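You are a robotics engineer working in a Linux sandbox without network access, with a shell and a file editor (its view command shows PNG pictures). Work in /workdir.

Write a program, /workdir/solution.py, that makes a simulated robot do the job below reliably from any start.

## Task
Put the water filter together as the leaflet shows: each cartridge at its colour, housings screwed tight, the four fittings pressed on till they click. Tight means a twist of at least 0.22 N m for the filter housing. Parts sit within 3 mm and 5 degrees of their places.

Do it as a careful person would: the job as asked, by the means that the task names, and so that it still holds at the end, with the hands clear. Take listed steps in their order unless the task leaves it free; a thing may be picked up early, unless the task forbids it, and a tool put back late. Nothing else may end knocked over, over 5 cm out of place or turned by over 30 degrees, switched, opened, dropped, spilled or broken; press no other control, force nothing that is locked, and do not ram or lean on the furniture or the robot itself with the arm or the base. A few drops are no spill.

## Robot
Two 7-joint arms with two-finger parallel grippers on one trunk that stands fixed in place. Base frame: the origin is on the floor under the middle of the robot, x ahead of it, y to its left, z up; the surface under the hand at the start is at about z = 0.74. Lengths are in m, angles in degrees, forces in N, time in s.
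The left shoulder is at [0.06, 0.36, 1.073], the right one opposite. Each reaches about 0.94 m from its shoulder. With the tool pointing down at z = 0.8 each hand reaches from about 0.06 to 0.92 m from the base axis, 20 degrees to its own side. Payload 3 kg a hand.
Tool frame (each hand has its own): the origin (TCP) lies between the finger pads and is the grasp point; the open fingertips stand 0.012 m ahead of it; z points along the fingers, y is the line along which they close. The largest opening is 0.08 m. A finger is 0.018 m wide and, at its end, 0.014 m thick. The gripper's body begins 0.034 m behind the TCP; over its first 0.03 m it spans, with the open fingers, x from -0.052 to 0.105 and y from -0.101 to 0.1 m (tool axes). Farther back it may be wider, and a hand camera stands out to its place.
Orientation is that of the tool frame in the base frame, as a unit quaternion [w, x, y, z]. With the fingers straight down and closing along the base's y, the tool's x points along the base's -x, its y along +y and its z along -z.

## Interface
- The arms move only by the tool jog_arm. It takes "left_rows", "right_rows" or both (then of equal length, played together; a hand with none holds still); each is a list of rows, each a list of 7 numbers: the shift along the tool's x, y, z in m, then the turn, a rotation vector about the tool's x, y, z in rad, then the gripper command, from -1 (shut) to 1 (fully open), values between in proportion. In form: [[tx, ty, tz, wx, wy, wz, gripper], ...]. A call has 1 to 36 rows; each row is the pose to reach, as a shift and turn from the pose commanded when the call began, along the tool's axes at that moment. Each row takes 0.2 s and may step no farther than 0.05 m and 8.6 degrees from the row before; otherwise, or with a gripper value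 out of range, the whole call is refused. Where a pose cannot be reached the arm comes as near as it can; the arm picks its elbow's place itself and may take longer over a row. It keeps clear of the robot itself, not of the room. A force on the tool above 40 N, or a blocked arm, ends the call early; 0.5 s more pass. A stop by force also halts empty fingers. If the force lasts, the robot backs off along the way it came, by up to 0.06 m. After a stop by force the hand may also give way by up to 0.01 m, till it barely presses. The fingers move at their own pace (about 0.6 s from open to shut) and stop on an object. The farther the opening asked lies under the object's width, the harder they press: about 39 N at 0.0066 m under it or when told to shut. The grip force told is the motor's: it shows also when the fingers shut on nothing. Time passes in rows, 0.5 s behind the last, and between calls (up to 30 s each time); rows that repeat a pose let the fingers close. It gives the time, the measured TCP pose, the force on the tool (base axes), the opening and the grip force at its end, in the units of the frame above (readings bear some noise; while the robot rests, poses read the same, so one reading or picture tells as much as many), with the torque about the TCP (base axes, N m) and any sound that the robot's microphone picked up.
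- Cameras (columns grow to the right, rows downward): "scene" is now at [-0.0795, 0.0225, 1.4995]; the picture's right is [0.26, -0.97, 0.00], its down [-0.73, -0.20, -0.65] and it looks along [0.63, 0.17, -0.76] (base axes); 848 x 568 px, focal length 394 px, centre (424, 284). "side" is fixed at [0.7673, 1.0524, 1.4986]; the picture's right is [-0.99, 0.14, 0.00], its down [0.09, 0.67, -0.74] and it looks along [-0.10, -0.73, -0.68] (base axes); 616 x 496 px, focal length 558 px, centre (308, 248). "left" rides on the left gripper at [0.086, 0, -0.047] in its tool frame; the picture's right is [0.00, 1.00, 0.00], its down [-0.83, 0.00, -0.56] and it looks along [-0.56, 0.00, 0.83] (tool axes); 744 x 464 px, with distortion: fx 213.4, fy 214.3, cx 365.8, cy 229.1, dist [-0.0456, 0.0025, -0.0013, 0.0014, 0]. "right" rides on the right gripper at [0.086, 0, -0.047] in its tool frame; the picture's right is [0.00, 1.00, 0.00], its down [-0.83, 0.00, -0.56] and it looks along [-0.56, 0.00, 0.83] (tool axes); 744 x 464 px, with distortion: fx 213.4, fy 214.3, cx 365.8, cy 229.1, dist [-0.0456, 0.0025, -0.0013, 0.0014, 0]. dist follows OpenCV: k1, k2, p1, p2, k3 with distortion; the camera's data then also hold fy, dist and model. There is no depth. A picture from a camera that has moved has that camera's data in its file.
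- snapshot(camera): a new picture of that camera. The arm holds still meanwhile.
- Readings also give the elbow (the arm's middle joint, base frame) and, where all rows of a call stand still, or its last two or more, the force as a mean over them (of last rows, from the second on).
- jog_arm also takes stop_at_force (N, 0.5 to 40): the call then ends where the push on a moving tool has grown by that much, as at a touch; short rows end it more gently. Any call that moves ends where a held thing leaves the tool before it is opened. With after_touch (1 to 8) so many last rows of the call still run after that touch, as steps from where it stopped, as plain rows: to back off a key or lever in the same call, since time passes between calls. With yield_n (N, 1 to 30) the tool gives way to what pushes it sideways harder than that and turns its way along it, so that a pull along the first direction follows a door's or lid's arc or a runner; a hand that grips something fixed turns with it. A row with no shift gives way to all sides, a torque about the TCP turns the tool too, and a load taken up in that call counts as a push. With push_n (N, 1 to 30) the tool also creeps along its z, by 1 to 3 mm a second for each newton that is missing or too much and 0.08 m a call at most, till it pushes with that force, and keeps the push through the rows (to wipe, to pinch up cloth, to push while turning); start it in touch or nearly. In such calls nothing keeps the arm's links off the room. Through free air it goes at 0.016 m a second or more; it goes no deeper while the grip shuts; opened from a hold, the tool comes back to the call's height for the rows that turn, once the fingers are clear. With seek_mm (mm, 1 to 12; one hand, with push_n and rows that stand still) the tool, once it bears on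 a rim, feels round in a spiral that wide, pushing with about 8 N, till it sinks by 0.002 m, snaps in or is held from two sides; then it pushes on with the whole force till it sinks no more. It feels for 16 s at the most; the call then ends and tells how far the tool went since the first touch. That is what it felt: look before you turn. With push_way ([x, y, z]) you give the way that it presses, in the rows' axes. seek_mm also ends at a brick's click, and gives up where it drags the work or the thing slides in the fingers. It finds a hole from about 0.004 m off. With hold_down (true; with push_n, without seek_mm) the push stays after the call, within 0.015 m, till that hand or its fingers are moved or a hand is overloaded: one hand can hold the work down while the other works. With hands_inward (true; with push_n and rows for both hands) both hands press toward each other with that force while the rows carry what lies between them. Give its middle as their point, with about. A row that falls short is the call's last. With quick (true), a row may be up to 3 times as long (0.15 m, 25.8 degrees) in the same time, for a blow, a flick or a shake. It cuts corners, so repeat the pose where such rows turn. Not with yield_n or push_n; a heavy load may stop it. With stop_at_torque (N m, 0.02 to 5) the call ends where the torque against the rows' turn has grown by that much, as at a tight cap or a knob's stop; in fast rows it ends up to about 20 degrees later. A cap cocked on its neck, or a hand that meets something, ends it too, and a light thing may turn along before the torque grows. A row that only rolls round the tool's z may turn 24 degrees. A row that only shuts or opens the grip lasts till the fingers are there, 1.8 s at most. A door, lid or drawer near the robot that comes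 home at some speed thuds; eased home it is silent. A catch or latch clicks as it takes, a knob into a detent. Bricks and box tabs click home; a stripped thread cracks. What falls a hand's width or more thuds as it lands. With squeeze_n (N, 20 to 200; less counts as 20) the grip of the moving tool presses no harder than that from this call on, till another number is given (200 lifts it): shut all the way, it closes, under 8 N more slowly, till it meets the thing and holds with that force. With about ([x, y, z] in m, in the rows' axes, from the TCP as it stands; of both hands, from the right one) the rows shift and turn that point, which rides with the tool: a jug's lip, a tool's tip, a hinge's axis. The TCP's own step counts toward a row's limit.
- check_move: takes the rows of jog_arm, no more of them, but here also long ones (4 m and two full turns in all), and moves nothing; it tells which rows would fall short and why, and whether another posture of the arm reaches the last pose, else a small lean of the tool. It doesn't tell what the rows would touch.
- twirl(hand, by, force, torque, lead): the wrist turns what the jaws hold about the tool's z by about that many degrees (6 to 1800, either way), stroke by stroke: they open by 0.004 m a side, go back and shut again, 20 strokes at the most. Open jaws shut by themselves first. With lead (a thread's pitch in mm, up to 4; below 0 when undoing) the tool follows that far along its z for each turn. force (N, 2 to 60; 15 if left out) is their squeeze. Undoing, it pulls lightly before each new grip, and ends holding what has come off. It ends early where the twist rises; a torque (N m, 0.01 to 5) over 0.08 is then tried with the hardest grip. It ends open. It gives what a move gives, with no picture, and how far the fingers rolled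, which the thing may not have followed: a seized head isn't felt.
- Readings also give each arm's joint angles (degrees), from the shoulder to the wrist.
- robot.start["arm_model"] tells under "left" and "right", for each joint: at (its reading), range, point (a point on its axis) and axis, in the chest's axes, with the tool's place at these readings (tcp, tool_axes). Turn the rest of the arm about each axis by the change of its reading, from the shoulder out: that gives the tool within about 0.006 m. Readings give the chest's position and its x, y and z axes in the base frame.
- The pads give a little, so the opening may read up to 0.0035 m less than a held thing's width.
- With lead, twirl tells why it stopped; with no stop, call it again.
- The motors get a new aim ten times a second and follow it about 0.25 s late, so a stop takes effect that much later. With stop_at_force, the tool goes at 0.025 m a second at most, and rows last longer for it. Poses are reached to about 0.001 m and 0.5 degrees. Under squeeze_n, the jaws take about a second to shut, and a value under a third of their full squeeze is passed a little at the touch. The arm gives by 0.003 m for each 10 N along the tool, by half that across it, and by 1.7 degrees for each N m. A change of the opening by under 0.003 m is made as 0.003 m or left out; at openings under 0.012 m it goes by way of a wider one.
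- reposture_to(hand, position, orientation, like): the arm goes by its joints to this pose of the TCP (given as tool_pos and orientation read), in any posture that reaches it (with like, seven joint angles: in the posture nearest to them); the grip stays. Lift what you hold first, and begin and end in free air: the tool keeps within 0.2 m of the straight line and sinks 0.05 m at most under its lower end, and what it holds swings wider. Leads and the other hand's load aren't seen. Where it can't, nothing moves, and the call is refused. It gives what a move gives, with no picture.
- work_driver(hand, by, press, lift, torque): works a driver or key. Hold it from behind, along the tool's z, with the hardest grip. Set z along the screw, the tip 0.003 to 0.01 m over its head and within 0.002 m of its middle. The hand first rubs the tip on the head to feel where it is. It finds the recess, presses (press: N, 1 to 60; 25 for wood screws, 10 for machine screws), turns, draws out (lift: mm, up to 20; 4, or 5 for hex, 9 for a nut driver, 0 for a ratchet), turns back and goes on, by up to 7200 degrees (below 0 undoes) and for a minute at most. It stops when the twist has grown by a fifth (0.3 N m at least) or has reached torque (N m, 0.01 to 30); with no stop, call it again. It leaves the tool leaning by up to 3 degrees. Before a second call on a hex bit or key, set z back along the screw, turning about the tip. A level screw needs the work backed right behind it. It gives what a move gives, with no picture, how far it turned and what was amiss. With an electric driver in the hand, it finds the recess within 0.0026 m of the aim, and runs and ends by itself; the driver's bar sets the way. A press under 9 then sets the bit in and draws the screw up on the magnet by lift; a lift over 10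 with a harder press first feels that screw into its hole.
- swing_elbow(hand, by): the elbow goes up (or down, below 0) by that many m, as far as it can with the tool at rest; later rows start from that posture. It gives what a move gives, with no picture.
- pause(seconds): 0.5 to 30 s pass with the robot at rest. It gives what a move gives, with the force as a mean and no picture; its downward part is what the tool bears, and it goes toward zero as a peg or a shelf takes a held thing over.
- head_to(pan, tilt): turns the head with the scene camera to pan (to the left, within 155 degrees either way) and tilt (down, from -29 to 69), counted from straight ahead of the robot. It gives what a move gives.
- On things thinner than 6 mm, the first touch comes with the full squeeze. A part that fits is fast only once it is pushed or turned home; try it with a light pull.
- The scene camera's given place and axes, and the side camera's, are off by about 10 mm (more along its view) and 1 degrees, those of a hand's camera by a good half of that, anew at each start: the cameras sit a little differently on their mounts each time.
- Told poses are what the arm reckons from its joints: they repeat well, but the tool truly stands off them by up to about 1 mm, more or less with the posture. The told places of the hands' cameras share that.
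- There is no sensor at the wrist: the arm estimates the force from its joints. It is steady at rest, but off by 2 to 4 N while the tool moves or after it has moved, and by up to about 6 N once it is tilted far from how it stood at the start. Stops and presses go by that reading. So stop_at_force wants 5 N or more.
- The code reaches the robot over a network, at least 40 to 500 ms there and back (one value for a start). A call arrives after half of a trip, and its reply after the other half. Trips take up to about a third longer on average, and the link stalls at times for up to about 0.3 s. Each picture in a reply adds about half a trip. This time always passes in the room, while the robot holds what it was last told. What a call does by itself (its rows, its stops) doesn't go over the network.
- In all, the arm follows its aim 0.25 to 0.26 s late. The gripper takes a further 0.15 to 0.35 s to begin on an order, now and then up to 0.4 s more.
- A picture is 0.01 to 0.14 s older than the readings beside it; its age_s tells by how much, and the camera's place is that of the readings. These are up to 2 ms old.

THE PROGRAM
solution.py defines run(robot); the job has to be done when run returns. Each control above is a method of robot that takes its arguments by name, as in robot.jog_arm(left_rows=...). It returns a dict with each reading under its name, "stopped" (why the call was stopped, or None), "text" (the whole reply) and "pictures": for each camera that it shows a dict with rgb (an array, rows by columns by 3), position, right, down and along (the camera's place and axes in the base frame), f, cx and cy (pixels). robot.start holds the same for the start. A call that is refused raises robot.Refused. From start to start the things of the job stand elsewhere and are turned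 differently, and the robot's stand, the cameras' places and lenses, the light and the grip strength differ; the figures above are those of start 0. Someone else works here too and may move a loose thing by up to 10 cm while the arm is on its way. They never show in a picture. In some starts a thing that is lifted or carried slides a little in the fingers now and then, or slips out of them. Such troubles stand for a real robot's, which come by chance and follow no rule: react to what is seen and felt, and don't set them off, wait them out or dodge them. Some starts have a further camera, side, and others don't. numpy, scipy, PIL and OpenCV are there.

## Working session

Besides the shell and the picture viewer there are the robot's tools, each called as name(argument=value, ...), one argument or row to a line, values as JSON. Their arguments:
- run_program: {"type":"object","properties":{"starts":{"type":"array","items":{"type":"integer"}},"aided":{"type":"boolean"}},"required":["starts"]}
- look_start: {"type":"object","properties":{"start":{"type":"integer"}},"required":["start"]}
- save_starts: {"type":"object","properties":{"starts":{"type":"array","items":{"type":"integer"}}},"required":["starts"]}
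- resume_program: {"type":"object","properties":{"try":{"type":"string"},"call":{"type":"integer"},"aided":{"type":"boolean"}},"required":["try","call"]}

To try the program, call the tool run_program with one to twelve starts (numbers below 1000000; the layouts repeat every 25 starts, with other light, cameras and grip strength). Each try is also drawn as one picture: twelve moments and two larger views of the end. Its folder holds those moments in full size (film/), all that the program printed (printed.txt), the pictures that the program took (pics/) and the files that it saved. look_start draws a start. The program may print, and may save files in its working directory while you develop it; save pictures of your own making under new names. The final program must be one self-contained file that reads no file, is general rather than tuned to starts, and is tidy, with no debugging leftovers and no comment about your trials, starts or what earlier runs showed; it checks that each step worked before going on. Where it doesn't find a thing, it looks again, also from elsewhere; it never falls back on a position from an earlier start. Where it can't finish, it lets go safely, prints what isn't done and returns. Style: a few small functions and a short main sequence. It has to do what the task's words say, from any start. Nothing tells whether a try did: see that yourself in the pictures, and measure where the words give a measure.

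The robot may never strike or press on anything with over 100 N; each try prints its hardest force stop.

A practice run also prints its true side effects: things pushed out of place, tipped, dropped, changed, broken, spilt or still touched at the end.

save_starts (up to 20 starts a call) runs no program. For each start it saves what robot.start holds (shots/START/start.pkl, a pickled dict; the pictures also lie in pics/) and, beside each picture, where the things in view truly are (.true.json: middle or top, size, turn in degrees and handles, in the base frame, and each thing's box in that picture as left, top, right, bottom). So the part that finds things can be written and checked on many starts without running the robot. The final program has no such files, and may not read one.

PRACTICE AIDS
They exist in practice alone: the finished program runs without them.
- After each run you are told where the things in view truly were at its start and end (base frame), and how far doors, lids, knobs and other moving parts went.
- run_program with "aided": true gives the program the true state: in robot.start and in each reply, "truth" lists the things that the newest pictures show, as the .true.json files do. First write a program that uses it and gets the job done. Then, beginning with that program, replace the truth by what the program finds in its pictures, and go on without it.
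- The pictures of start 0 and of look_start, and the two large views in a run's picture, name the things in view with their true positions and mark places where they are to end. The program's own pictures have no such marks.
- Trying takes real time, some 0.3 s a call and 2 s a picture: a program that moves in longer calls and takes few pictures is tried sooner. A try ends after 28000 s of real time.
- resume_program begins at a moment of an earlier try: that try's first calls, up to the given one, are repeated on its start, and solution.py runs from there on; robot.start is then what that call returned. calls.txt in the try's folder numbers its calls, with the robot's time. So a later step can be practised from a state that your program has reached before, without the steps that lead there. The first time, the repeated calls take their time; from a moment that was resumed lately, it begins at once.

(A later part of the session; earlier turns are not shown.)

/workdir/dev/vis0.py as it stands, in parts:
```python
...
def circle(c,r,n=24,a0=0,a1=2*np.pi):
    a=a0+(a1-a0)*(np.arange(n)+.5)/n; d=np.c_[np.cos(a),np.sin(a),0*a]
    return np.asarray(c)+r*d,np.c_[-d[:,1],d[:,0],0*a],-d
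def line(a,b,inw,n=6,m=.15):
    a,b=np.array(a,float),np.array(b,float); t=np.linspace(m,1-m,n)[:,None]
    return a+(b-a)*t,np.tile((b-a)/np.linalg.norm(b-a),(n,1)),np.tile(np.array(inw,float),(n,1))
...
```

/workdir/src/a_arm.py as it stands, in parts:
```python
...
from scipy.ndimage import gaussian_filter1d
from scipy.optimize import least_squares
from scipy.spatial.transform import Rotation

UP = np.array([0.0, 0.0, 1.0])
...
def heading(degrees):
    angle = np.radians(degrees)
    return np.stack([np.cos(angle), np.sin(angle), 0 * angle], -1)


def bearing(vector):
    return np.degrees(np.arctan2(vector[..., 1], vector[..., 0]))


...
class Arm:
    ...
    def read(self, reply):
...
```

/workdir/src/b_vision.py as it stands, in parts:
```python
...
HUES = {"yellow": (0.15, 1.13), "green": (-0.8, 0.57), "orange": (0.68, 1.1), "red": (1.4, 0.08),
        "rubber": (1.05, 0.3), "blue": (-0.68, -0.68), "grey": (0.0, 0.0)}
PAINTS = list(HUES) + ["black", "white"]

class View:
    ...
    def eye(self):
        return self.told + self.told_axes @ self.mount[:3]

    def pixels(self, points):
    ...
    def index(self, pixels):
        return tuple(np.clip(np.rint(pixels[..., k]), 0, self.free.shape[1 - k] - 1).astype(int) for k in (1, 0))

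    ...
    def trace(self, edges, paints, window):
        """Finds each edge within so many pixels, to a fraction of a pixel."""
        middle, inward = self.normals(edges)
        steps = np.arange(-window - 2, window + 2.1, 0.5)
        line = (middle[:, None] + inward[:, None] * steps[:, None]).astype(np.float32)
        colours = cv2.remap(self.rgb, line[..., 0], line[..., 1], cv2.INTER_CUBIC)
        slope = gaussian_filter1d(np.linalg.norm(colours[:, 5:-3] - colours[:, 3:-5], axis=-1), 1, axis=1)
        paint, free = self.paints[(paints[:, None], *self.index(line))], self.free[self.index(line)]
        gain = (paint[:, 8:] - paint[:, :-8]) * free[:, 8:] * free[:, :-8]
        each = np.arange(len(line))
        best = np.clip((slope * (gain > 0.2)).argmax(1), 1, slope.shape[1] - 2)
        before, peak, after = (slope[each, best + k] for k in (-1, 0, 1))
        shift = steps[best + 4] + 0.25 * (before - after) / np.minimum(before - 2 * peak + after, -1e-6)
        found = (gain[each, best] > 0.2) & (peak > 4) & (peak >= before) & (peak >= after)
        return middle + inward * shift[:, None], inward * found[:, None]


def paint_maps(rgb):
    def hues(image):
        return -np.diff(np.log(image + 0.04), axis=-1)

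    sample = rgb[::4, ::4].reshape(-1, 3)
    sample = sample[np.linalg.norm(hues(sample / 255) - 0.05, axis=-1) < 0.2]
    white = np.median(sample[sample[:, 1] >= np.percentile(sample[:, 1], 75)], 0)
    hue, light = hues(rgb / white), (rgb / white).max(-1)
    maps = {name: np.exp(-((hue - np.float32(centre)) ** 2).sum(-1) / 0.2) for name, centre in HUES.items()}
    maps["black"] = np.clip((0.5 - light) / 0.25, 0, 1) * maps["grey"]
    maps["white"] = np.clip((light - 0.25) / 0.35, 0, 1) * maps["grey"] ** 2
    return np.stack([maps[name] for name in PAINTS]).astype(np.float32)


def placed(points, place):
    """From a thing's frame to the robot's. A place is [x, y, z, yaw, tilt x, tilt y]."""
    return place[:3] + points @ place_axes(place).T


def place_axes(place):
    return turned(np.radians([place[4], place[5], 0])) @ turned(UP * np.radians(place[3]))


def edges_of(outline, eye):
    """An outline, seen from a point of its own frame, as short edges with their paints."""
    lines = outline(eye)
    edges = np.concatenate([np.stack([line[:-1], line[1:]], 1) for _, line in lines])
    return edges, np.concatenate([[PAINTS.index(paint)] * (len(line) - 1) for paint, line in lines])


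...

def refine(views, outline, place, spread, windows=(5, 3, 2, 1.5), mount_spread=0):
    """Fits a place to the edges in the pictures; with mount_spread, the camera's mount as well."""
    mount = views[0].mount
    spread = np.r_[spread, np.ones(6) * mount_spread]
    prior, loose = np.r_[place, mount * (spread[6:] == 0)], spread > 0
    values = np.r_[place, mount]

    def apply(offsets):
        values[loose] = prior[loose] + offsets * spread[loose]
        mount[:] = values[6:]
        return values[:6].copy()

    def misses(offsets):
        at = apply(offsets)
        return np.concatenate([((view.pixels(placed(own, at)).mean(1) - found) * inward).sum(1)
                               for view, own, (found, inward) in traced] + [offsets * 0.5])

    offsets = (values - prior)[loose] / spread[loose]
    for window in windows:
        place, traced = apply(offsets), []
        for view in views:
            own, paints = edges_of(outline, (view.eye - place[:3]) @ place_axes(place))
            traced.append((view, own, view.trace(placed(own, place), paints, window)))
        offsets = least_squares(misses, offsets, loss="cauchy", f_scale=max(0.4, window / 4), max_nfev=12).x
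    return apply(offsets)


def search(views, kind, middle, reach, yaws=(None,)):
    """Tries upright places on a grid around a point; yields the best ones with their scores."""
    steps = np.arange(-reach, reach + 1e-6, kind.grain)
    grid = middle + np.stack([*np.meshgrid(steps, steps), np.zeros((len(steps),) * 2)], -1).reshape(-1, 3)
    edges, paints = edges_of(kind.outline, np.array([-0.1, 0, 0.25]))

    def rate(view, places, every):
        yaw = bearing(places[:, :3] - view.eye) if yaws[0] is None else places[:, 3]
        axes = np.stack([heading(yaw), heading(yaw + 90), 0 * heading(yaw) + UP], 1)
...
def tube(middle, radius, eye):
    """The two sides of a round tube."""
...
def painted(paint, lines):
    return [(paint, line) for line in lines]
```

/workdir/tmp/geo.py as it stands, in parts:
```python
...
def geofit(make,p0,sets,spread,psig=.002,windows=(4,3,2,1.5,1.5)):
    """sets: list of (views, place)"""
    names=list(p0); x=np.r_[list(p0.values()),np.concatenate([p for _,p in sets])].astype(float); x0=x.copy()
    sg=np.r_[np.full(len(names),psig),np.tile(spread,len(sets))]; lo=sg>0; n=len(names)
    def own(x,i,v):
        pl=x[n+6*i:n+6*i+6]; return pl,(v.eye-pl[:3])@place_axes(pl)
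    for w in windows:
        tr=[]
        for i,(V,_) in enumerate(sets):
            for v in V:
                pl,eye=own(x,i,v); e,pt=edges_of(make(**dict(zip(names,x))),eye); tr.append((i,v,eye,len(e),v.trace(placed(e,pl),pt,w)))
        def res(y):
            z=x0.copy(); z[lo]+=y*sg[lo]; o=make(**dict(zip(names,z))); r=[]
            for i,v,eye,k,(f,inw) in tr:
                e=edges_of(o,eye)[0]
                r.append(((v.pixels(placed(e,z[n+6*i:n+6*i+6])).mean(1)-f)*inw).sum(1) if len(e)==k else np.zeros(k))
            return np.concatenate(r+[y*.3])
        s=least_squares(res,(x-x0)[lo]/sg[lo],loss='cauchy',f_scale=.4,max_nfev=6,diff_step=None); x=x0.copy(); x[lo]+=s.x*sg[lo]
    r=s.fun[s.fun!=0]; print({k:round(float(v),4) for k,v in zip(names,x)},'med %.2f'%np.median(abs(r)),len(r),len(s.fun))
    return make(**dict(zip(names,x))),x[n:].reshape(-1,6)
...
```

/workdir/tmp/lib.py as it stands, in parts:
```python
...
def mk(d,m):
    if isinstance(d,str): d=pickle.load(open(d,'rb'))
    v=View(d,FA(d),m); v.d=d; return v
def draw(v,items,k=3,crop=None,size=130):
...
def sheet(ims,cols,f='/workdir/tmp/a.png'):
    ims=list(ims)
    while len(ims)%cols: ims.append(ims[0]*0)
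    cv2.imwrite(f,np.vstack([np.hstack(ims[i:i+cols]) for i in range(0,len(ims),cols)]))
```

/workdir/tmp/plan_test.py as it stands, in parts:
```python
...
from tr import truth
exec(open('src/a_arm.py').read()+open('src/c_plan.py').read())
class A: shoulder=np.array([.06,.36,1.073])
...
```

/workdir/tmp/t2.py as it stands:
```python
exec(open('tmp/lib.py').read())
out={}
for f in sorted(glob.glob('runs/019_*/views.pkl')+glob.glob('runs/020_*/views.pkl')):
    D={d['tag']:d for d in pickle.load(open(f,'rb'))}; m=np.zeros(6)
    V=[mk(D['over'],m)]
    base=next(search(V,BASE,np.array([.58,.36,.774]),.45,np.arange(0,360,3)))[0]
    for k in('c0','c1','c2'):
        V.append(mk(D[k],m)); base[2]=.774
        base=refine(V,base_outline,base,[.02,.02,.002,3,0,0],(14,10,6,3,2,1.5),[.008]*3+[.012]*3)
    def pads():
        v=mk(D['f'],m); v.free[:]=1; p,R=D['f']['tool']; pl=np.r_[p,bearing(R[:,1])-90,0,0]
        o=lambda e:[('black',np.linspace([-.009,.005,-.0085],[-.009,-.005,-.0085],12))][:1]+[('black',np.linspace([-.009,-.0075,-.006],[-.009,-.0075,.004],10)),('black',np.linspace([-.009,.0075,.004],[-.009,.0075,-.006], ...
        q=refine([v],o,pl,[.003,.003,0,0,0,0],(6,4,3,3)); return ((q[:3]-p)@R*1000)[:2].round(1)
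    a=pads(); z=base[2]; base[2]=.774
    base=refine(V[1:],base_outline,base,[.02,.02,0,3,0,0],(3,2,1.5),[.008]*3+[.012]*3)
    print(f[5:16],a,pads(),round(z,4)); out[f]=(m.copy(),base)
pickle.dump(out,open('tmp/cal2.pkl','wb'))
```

View /workdir/tmp/a.png

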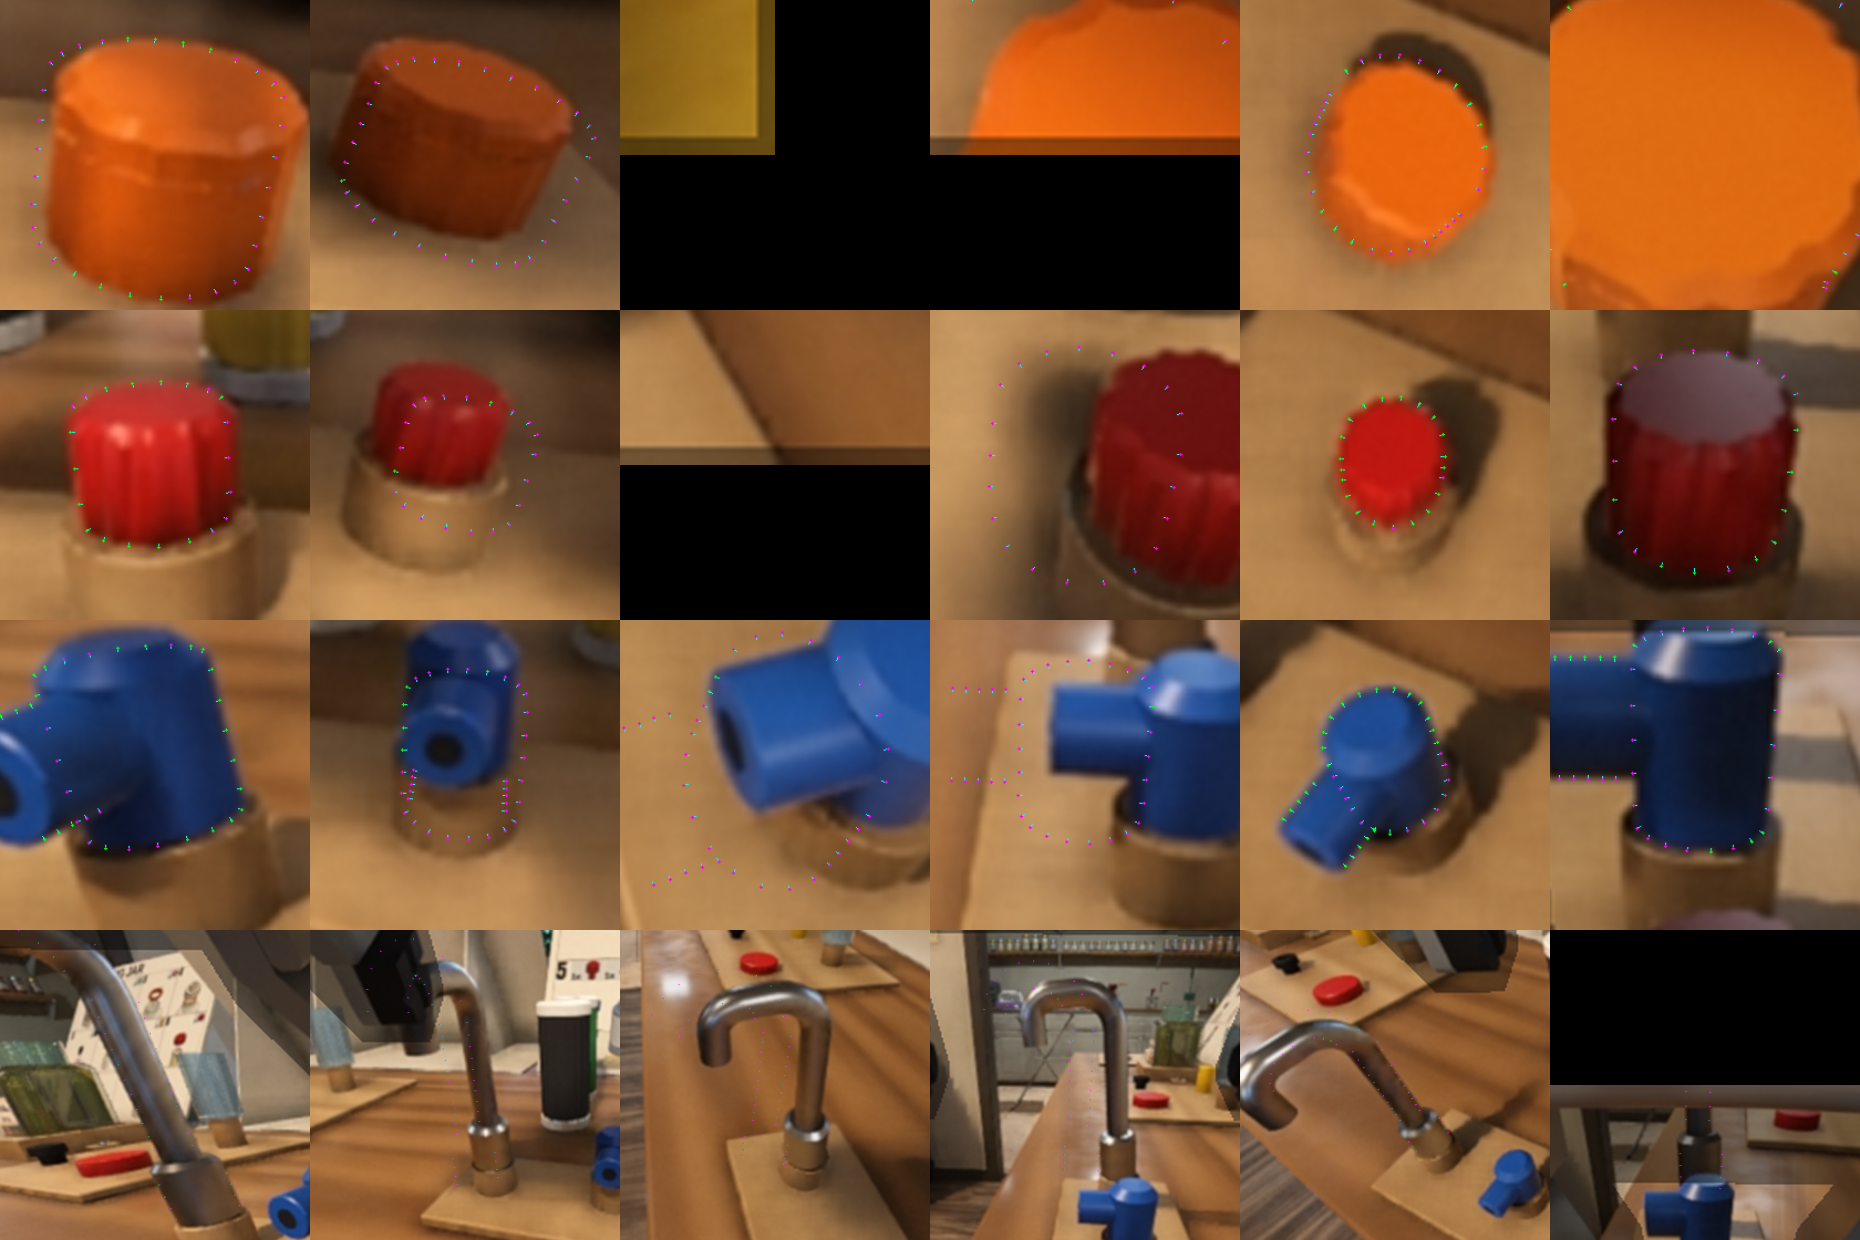

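```bash
cd /workdir && cat > tmp/t5.py <<'E'
exec(open('tmp/geo.py').read())
V=[mk(f'runs/007_start3/{n}.pkl',m3) for n in('fit1','fit2','fit3')]
p=next(search(V,ELBOW,np.array([.768,.613,.748]),.03,np.arange(0,360,15)))[0]; e=refine(V,elbow_outline,p,[.003,.003,0,10,0,0]); print(e)
p=next(search(V,STOPPER,np.array([.734,.571,.748]),.03))[0]; s=refine(V,stopper_outline,p,[.003,.003,0,0,0,0]); print(s,np.linalg.norm((e-s)[:2]),bearing(e-s)+90)
y=bearing(e-s); o=e[:3]+.06*heading(y); n=heading(y+90)
X,Zz=np.meshgrid(np.arange(-.02,.06,.0002),np.arange(.115,-.005,-.0002)); ims=[]
for v in V[1:]:
    uv=v.pixels(o+X[...,None]*n+Zz[...,None]*UP).astype(np.float32); im=cv2.remap(v.rgb,uv[...,0],uv[...,1],cv2.INTER_CUBIC).clip(0,255).astype(np.uint8)[...,::-1].copy()
    for x in range(0,400,50): cv2.line(im,(x,0),(x,599),(255,255,0),1) if x==100 else [cv2.circle(im,(x,z),1,(255,255,0),-1) for z in range(25,600,50)]
    ims.append(im)
sheet(ims,2)
v=V[0]
for name,P in(('knob',[.70,.535,.758]),):
    pass
im=V[0].rgb; 
E
python3 tmp/t5.py
```

```text
[0.7802 0.6041 0.748  6.7383 0.     0.    ]
[0.7416 0.5646 0.748  0.     0.     0.    ] 0.05522393487542498 135.64631280984426
```

View /workdir/tmp/a.png

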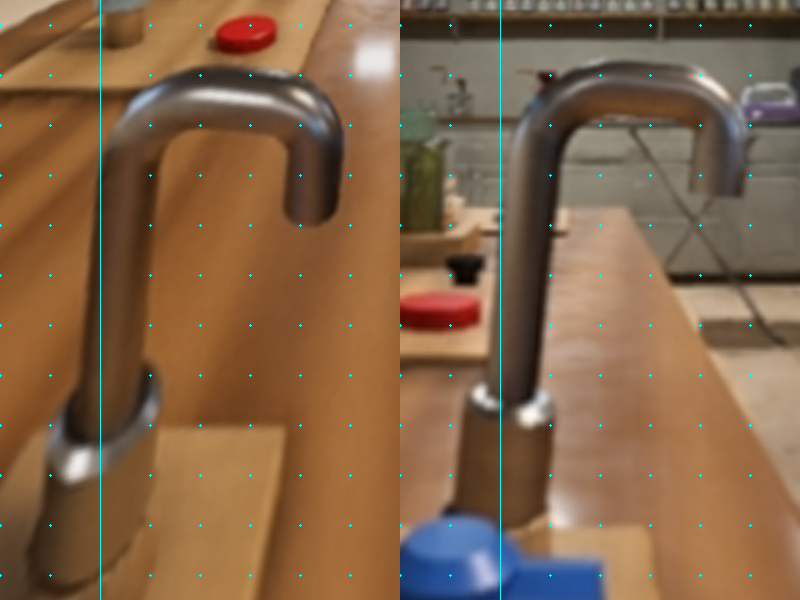

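```bash
cd /workdir && python3 - <<'E'
s=open('src/b_vision.py').read()
s=s.replace('''    maps = {name: np.exp(-((hue - np.float32(centre)) ** 2).sum(-1) / 0.2) for name, centre in HUES.items()}
''','''    maps = {"steel": np.exp(-(hue ** 2).sum(-1) / 0.2)}
    for name, centre in HUES.items():
        centre = np.float32(centre)
        deeper = np.maximum(hue @ centre / (centre @ centre), 1)
        maps[name] = np.exp(-((hue / deeper[..., None] - centre) ** 2).sum(-1) / 0.2)
''').replace('maps["grey"]','maps["steel"]').replace(', "grey": (0.0, 0.0)}','}').replace('["black", "white"]','["black", "white", "steel"]')
s=s.replace('''        gain = (paint[:, 8:] - paint[:, :-8]) * free[:, 8:] * free[:, :-8]
''','''        mirror = 0.3 * (paints[:, None] == PAINTS.index("steel"))  # it shows its surroundings' colour
        gain = (paint[:, 8:] - paint[:, :-8] + mirror) * free[:, 8:] * free[:, :-8]
''')
open('src/b_vision.py','w').write(s)
E
sed -i 's/"grey"/"steel"/g' src/b2_parts.py
cat > tmp/t6.py <<'E'
exec(open('tmp/geo.py').read())
C=pickle.load(open('tmp/cal2.pkl','rb')); S={k:[] for k in('spout','knob','stopper','elbow','housing','sediment','carbon','mineral','seal')}
for f,(m,base) in C.items():
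    D={d['tag']:d for d in pickle.load(open(f,'rb'))}; V={k:mk(D[k],m) for k in('c0','c1','c2','s0','s1')}
    for v in V.values(): v.d=None
    T=list({(t['name'],tuple(t['centre'])):t for d in D.values() for t in d['truth']}.values()); g=lambda n:[t for t in T if n in t['name']]
    A=[V['s0'],V['c2']]
    k=refine(A,knob_outline,np.r_[g('knob')[0]['centre'][:2],.748,0,0,0],[.003,.003,0,0,0,0]); y=g('elbow')[0]['yaw']+270
    e=refine(A,elbow_outline,np.r_[g('elbow')[0]['centre'][:2]-.0055*heading(y)[:2],.748,y,0,0],[.003,.003,0,5,0,0])
    s=refine(A,stopper_outline,np.r_[g('stopper')[0]['centre'][:2],.748,0,0,0],[.003,.003,0,0,0,0]); yb=bearing(e-k)
    print(f[5:16],'line %.1f truth %.0f elbow %.1f'%(yb+90,y,e[3]),((s-k)[:3]@np.c_[heading(yb),heading(yb+90)]*1000).round(1),round(np.linalg.norm((e-k)[:2])*1000,1))
    S['spout'].append(([V['s0'],V['c0']],np.r_[e[:3]+.06*heading(yb),yb+90,0,0]))
    if len(S['spout'])==6: break
def sp(z1,w,rc,out,tilt,x0):
    def o(e):
        b=np.radians(np.linspace(0,90,5)); q=np.c_[rc-rc*np.cos(b),0*b,z1-rc+rc*np.sin(b)]
        mid=np.vstack([np.linspace([0,0,.038],[0,0,z1-rc-.004],11),q,[[w/2,0,z1]],q[::-1]*[-1,1,1]+[w,0,0],[[w,0,z1-rc-.005],[w,0,z1-rc-.01]]])
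        mid[:,0]+=x0+(mid[:,2]-.013)*tilt*10; mid[:,2]-=mid[:,0]*tilt*10
        return painted('steel',tube(mid,.0052,e))
    return o
o,P=geofit(sp,dict(z1=.102,w=.038,rc=.0121,out=.01,tilt=.005,x0=0.),S['spout'],np.array([.0003,.0003,0,.5,0,0]),windows=(5,4,3,2,1.5))
print(P-np.array([p for _,p in S['spout']]))
sheet([draw(V[0],[(o,p)],3,p[:3]+UP*.075+.015*heading(p[3]),190) for (V,_),p in zip(S['spout'],P)],3)
E
python3 tmp/t6.py
```

```text
019_start25 line 126.8 truth 126 elbow 126.4 [49.6  0.5] 104.7
019_start26 line 137.0 truth 137 elbow 136.9 [50.5 -0.2] 105.4
020_start27 line 135.7 truth 136 elbow 135.4 [50.4 -0. ] 105.1
020_start29 line 133.4 truth 133 elbow 133.6 [50.2 -0.3] 105.1
020_start31 line 145.6 truth 145 elbow 145.6 [49.5  1.3] 105.3
020_start32 line 133.8 truth 134 elbow 132.6 [50.   0.2] 104.7
{'z1': 0.0976, 'w': 0.0369, 'rc': 0.0134, 'out': 0.01, 'tilt': 0.0047, 'x0': -0.0001} med 0.21 171 576
[[ 0.0002 -0.0001  0.     -3.1544  0.      0.    ]
 [-0.0006 -0.      0.     -4.731   0.      0.    ]
 [-0.      0.0004  0.     -0.7522  0.      0.    ]
 [-0.0001 -0.0003  0.     -3.7674  0.      0.    ]
 [ 0.      0.0001  0.     -1.6704  0.      0.    ]
 [ 0.      0.      0.      0.      0.      0.    ]]
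```

View /workdir/tmp/a.png

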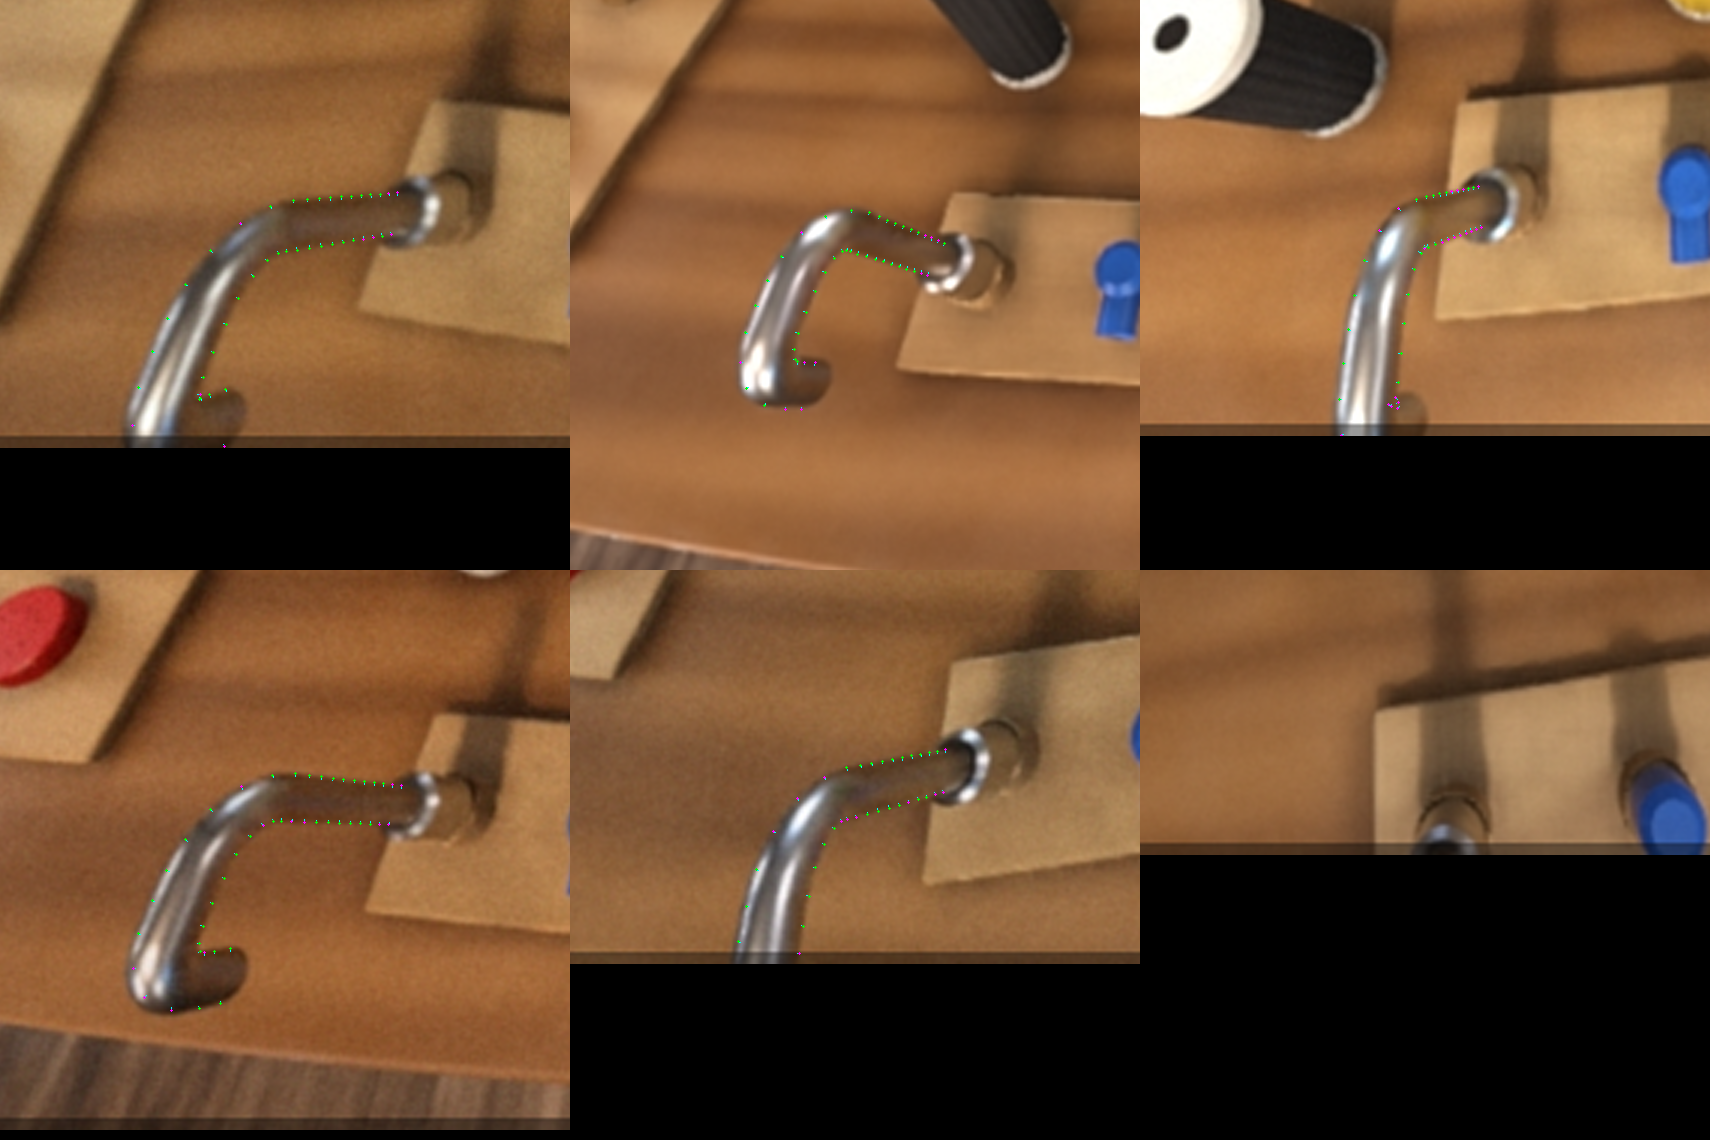

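```bash
cd /workdir && cat > tmp/t7.py <<'E'
exec(open('tmp/geo.py').read())
L=lambda *n:[mk('runs/'+k+'.pkl',m3) for k in n]; ims=[]
def go(make,p0,sets,sp,size=110,dz=.02,w=(4,3,2,1.5,1.5)):
    o,P=geofit(make,p0,[(V,np.array(p,float)) for V,p in sets],np.array(sp,float),windows=w); print(P)
    for (V,_),p in zip(sets,P): ims.extend(cv2.resize(draw(v,[(o,p)],3,p[:3]+UP*dz,size),(470,470),interpolation=cv2.INTER_AREA) for v in V[:4])
def cart(rb,lo,hi,rc,zc,rt,zt,rh,zh,rf,zf):
    def o(eye):
        a=bearing(-eye); body=[arc(0,0,lo,rb,a+110,a+250)]+tube(np.linspace([0,0,.012],[0,0,.076],14),rb,eye)+[arc(0,0,zc,rc,a+240,a+120)]
        return painted('yellow',body)+painted('white',[arc(0,0,zt,rt,a-90,a+90),arc(0,0,zf,rf,a+110,a+250)])+[('black',arc(0,0,zh,rh))]
    return o
go(cart,dict(rb=.018,lo=.007,hi=.08,rc=.019,zc=.083,rt=.019,zt=.089,rh=.005,zh=.09,rf=.019,zf=.0),[(L('014_start3/c0','007_start3/fit0','004_start3/fit','007_start3/near0','007_start3/cal3'),[.8252,.5062,.74,0,0,0])],[.003,.003,0,0,0,0],210,.06)
def hou(zk,rk,zs,rs,zb,rb,zs2,rs2,zb2):
    def o(eye):
        a=bearing(-eye)
        return painted('blue',[arc(0,0,zk,rk,a-70,a+70),arc(0,0,zs,rs,a+100,a+260),arc(0,0,zs2,rs2,a-90,a-40),arc(0,0,zs2,rs2,a+40,a+90),arc(0,0,zb,rb,a+110,a+250),arc(0,0,zb2,rb,a+250,a+110)])
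    return o
go(hou,dict(zk=.108,rk=.017,zs=.089,rs=.0283,zb=0,rb=.0283,zs2=.092,rs2=.028,zb2=.014),[(L('014_start3/h0','007_start3/hou0','007_start3/hou1','007_start3/cal0','007_start3/fing1'),[.4243,.1555,.74,0,0,0])],[.003,.003,0,0,0,0],230,.07)
def knob(lo,hi,r,rt):
    def o(e):
        a=bearing(-e); return painted('orange',[arc(0,0,hi,rt,a-90,a+90),arc(0,0,lo,r,a+100,a+260)]+tube(np.linspace([0,0,.001],[0,0,.016],6),r,e))
    return o
go(knob,dict(lo=0,hi=.018,r=.0122,rt=.0122),[(L('007_start3/fit0','004_start3/fit','007_start3/fing1','007_start3/cal0'),[.7012,.5328,.748,0,0,0])],[.003,.003,0,0,0,0],70,.01)
sheet(ims,4)
E
python3 tmp/t7.py
```

```text
{'rb': 0.018, 'lo': 0.007, 'hi': 0.08, 'rc': 0.019, 'zc': 0.083, 'rt': 0.019, 'zt': 0.089, 'rh': 0.005, 'zh': 0.09, 'rf': 0.019, 'zf': 0.0} med 0.48 189 503
[[0.8252 0.5062 0.74   0.     0.     0.    ]]
{'zk': 0.108, 'rk': 0.017, 'zs': 0.089, 'rs': 0.0283, 'zb': -0.0, 'rb': 0.0284, 'zs2': 0.092, 'rs2': 0.028, 'zb2': 0.014} med 0.00 11 521
[[0.4243 0.1555 0.74   0.     0.     0.    ]]
{'lo': -0.0, 'hi': 0.018, 'r': 0.0122, 'rt': 0.0122} med 0.37 93 138
[[0.7012 0.5328 0.748  0.     0.     0.    ]]
```

View /workdir/tmp/a.png

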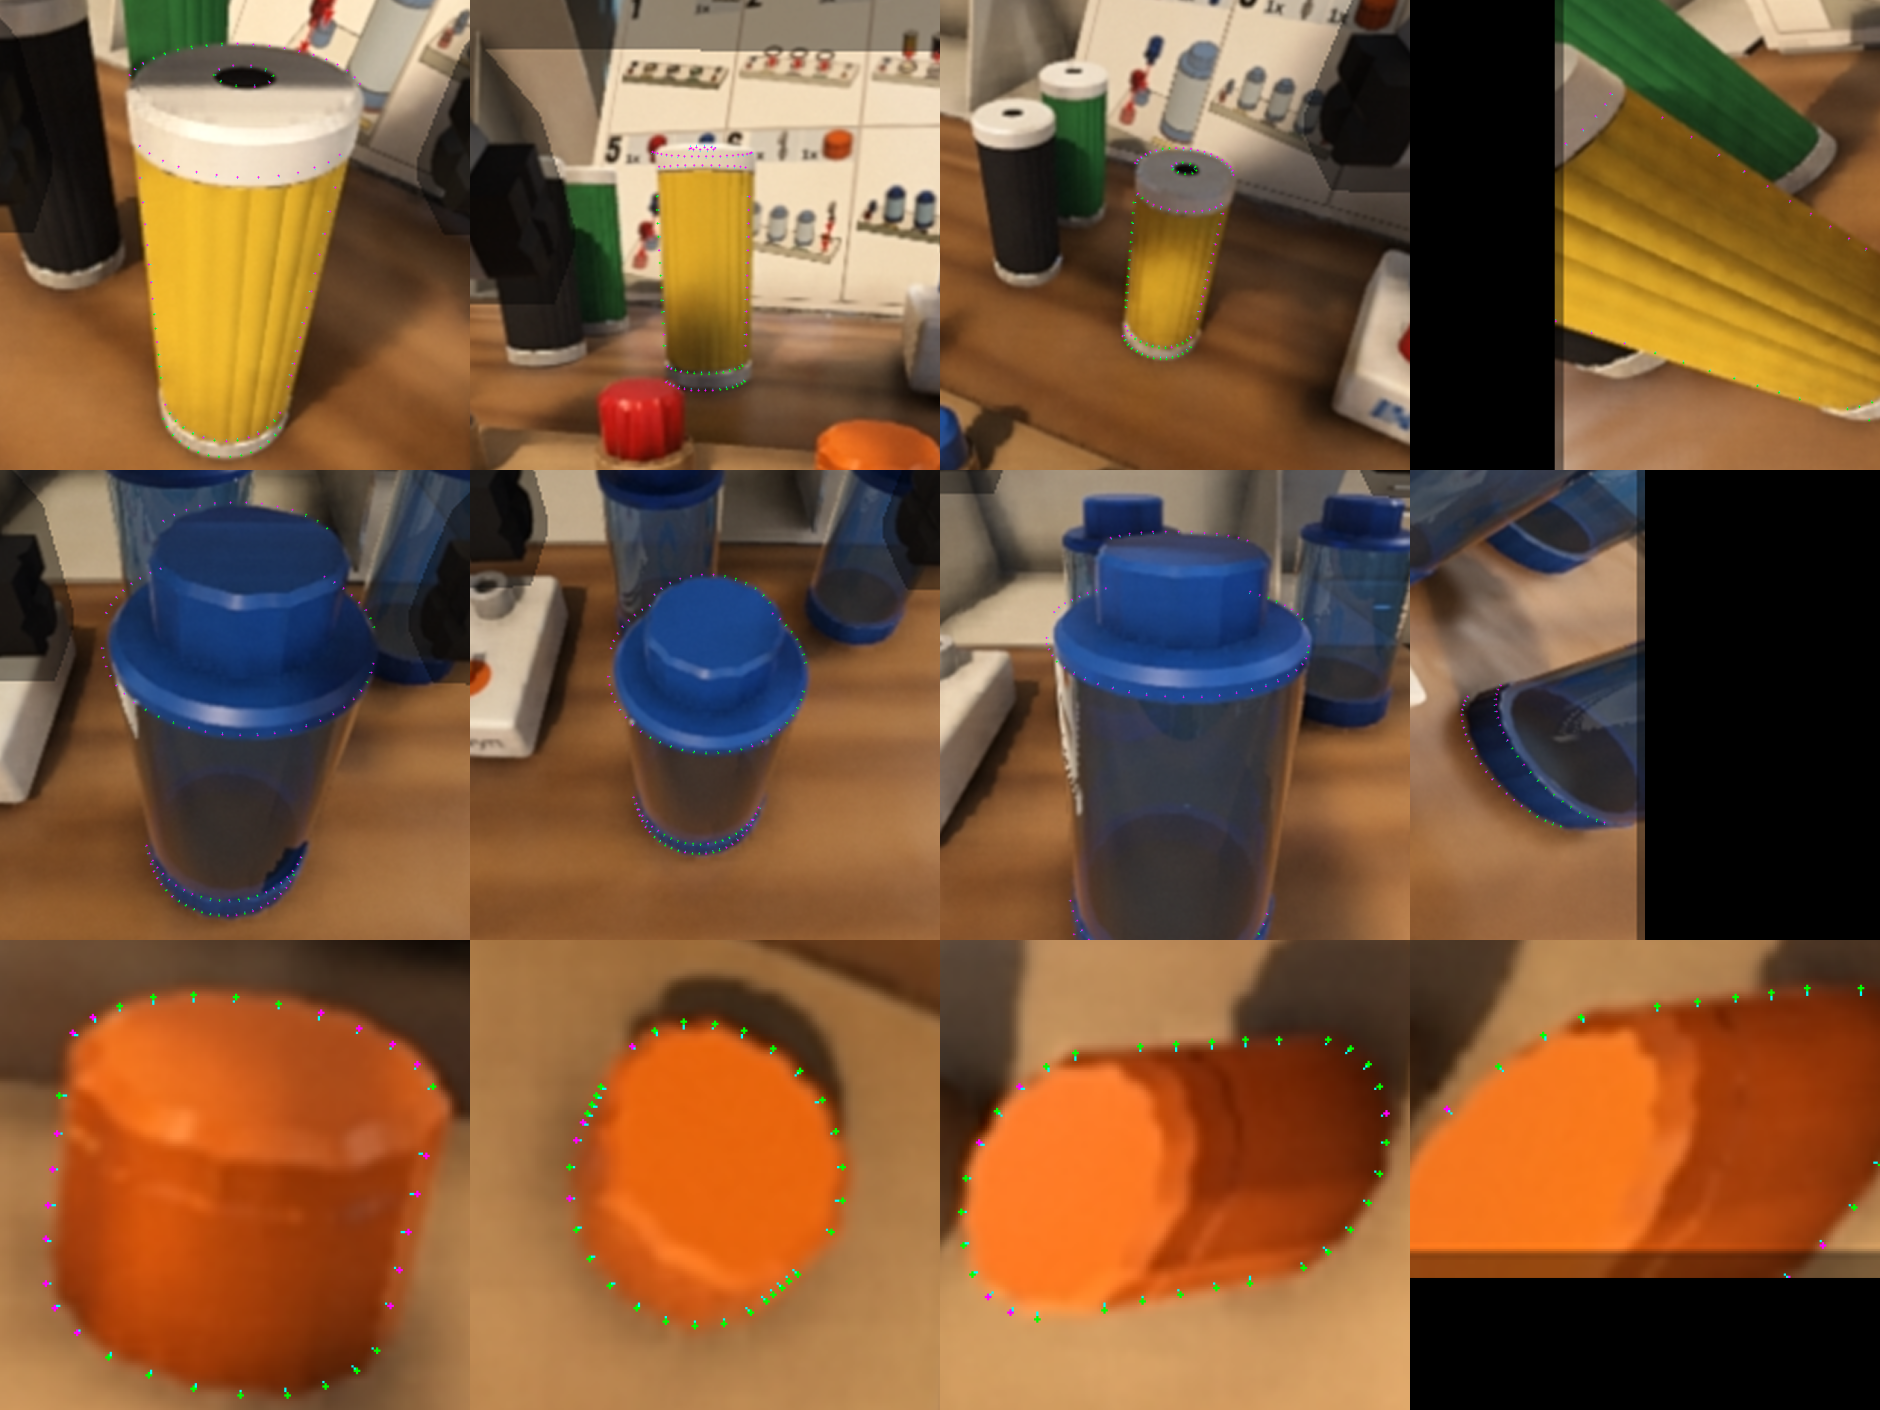

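```bash
cd /workdir && python3 - <<'E'
s=open('src/b_vision.py').read()
a=s.index('def refine('); b=s.index('def search(')
s=s[:a]+'''def refine(views, outline, place, spread, windows=(5, 3, 2, 1.5), mount_spread=0):
    """Fits a place to the edges in the pictures; with mount_spread, the camera's mount as well."""
    mount = views[0].mount
    values, prior = np.r_[place, mount], np.r_[place, np.zeros(6)]
    spread = np.r_[spread, np.ones(6) * mount_spread]
    steps = np.diag(spread)[spread > 0]

    def misses(values):
        mount[:] = values[6:]
        return np.concatenate([((view.pixels(placed(own, values)).mean(1) - found) * inward).sum(1)
                               for view, own, (found, inward) in traced])

    for window in windows:
        traced = []
        for view in views:
            own, paints = edges_of(outline, (view.eye - values[:3]) @ place_axes(values))
            traced.append((view, own, view.trace(placed(own, values), paints, window)))
        miss = misses(values)
        slopes = np.array([(misses(values + 0.01 * step) - miss) / 0.01 for step in steps])
        offset, change = (values - prior)[spread > 0] / spread[spread > 0], np.zeros(len(steps))
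        for scale in np.linspace(window, max(0.4, window / 4), 6):
            weighted = slopes / (1 + ((miss + change @ slopes) / scale) ** 2)
            change = -np.linalg.solve(weighted @ slopes.T + np.eye(len(steps)), weighted @ miss + offset)
        values = values + change @ steps
        mount[:] = values[6:]
    return values[:6]


'''+s[b:]
open('src/b_vision.py','w').write(s)
s=open('src/a_arm.py').read().replace('from scipy.optimize import least_squares\n',''); open('src/a_arm.py','w').write(s)
s=open('tmp/geo.py').read()
a=s.index('        s=least_squares'); b=s.index('    r=s.fun')
s=s[:a]+'''        y=(x-x0)[lo]/sg[lo]; r0=res(y); J=np.array([(res(y+1e-4*e)-r0)/1e-4 for e in np.eye(len(y))]); J[abs(J)>1e3]=0; c=0*y
        for sc in np.linspace(w,max(.4,w/4),6):
            W=J/(1+((r0+c@J)/sc)**2); c=-np.linalg.solve(W@J.T+.3*np.eye(len(y)),W@r0)
        x=x0.copy(); x[lo]+=(y+c)*sg[lo]
    class s: fun=r0
'''+s[b:]
open('tmp/geo.py','w').write(s)
E
sed -i "s/w=(4,3,2,1.5,1.5)/w=(6,4,3,2,1.5,1.5)/" tmp/t7.py; python3 tmp/t7.py;  python3 tmp/t2.py
```

```text
{'rb': 0.0185, 'lo': 0.008, 'hi': 0.08, 'rc': 0.0192, 'zc': 0.082, 'rt': 0.0183, 'zt': 0.0895, 'rh': 0.0047, 'zh': 0.0899, 'rf': 0.0191, 'zf': 0.0012} med 0.20 305 498
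[[0.8245 0.5056 0.74   0.     0.     0.    ]]
{'zk': 0.1072, 'rk': 0.0173, 'zs': 0.0876, 'rs': 0.0276, 'zb': 0.0006, 'rb': 0.0284, 'zs2': 0.0913, 'rs2': 0.0274, 'zb2': 0.014} med 0.23 241 516
[[0.4234 0.155  0.74   0.     0.     0.    ]]
{'lo': 0.0002, 'hi': 0.0186, 'r': 0.0122, 'rt': 0.0115} med 0.24 111 138
[[0.7009 0.5322 0.748  0.     0.     0.    ]]
019_start25 [0.9 0.1] [ 1.3 -0.1] 0.7742
019_start26 [3.3 0.7] [2.1 0.7] 0.7733
020_start27 [-1.1  0.4] [0.9 0.5] 0.7756
020_start29 [0.7 0.6] [2.8 0.7] 0.7752
020_start31 [-1.1  0.2] [2.1 0.7] 0.7763
020_start32 [-0.3 -0.2] [1.7 0.1] 0.7755
020_start34 [1.3 0.2] [1.1 0.2] 0.774
020_start37 [0.5 0.8] [0.4 0.7] 0.774
020_start38 [1.7 0.7] [1.8 0.6] 0.7742
020_start39 [ 0.7 -0.1] [1.8 0.2] 0.7748
020_start41 [0.5 0.1] [1.7 0.5] 0.775
020_start46 [ 0.5 -0. ] [ 2.8 -0. ] 0.7754
```

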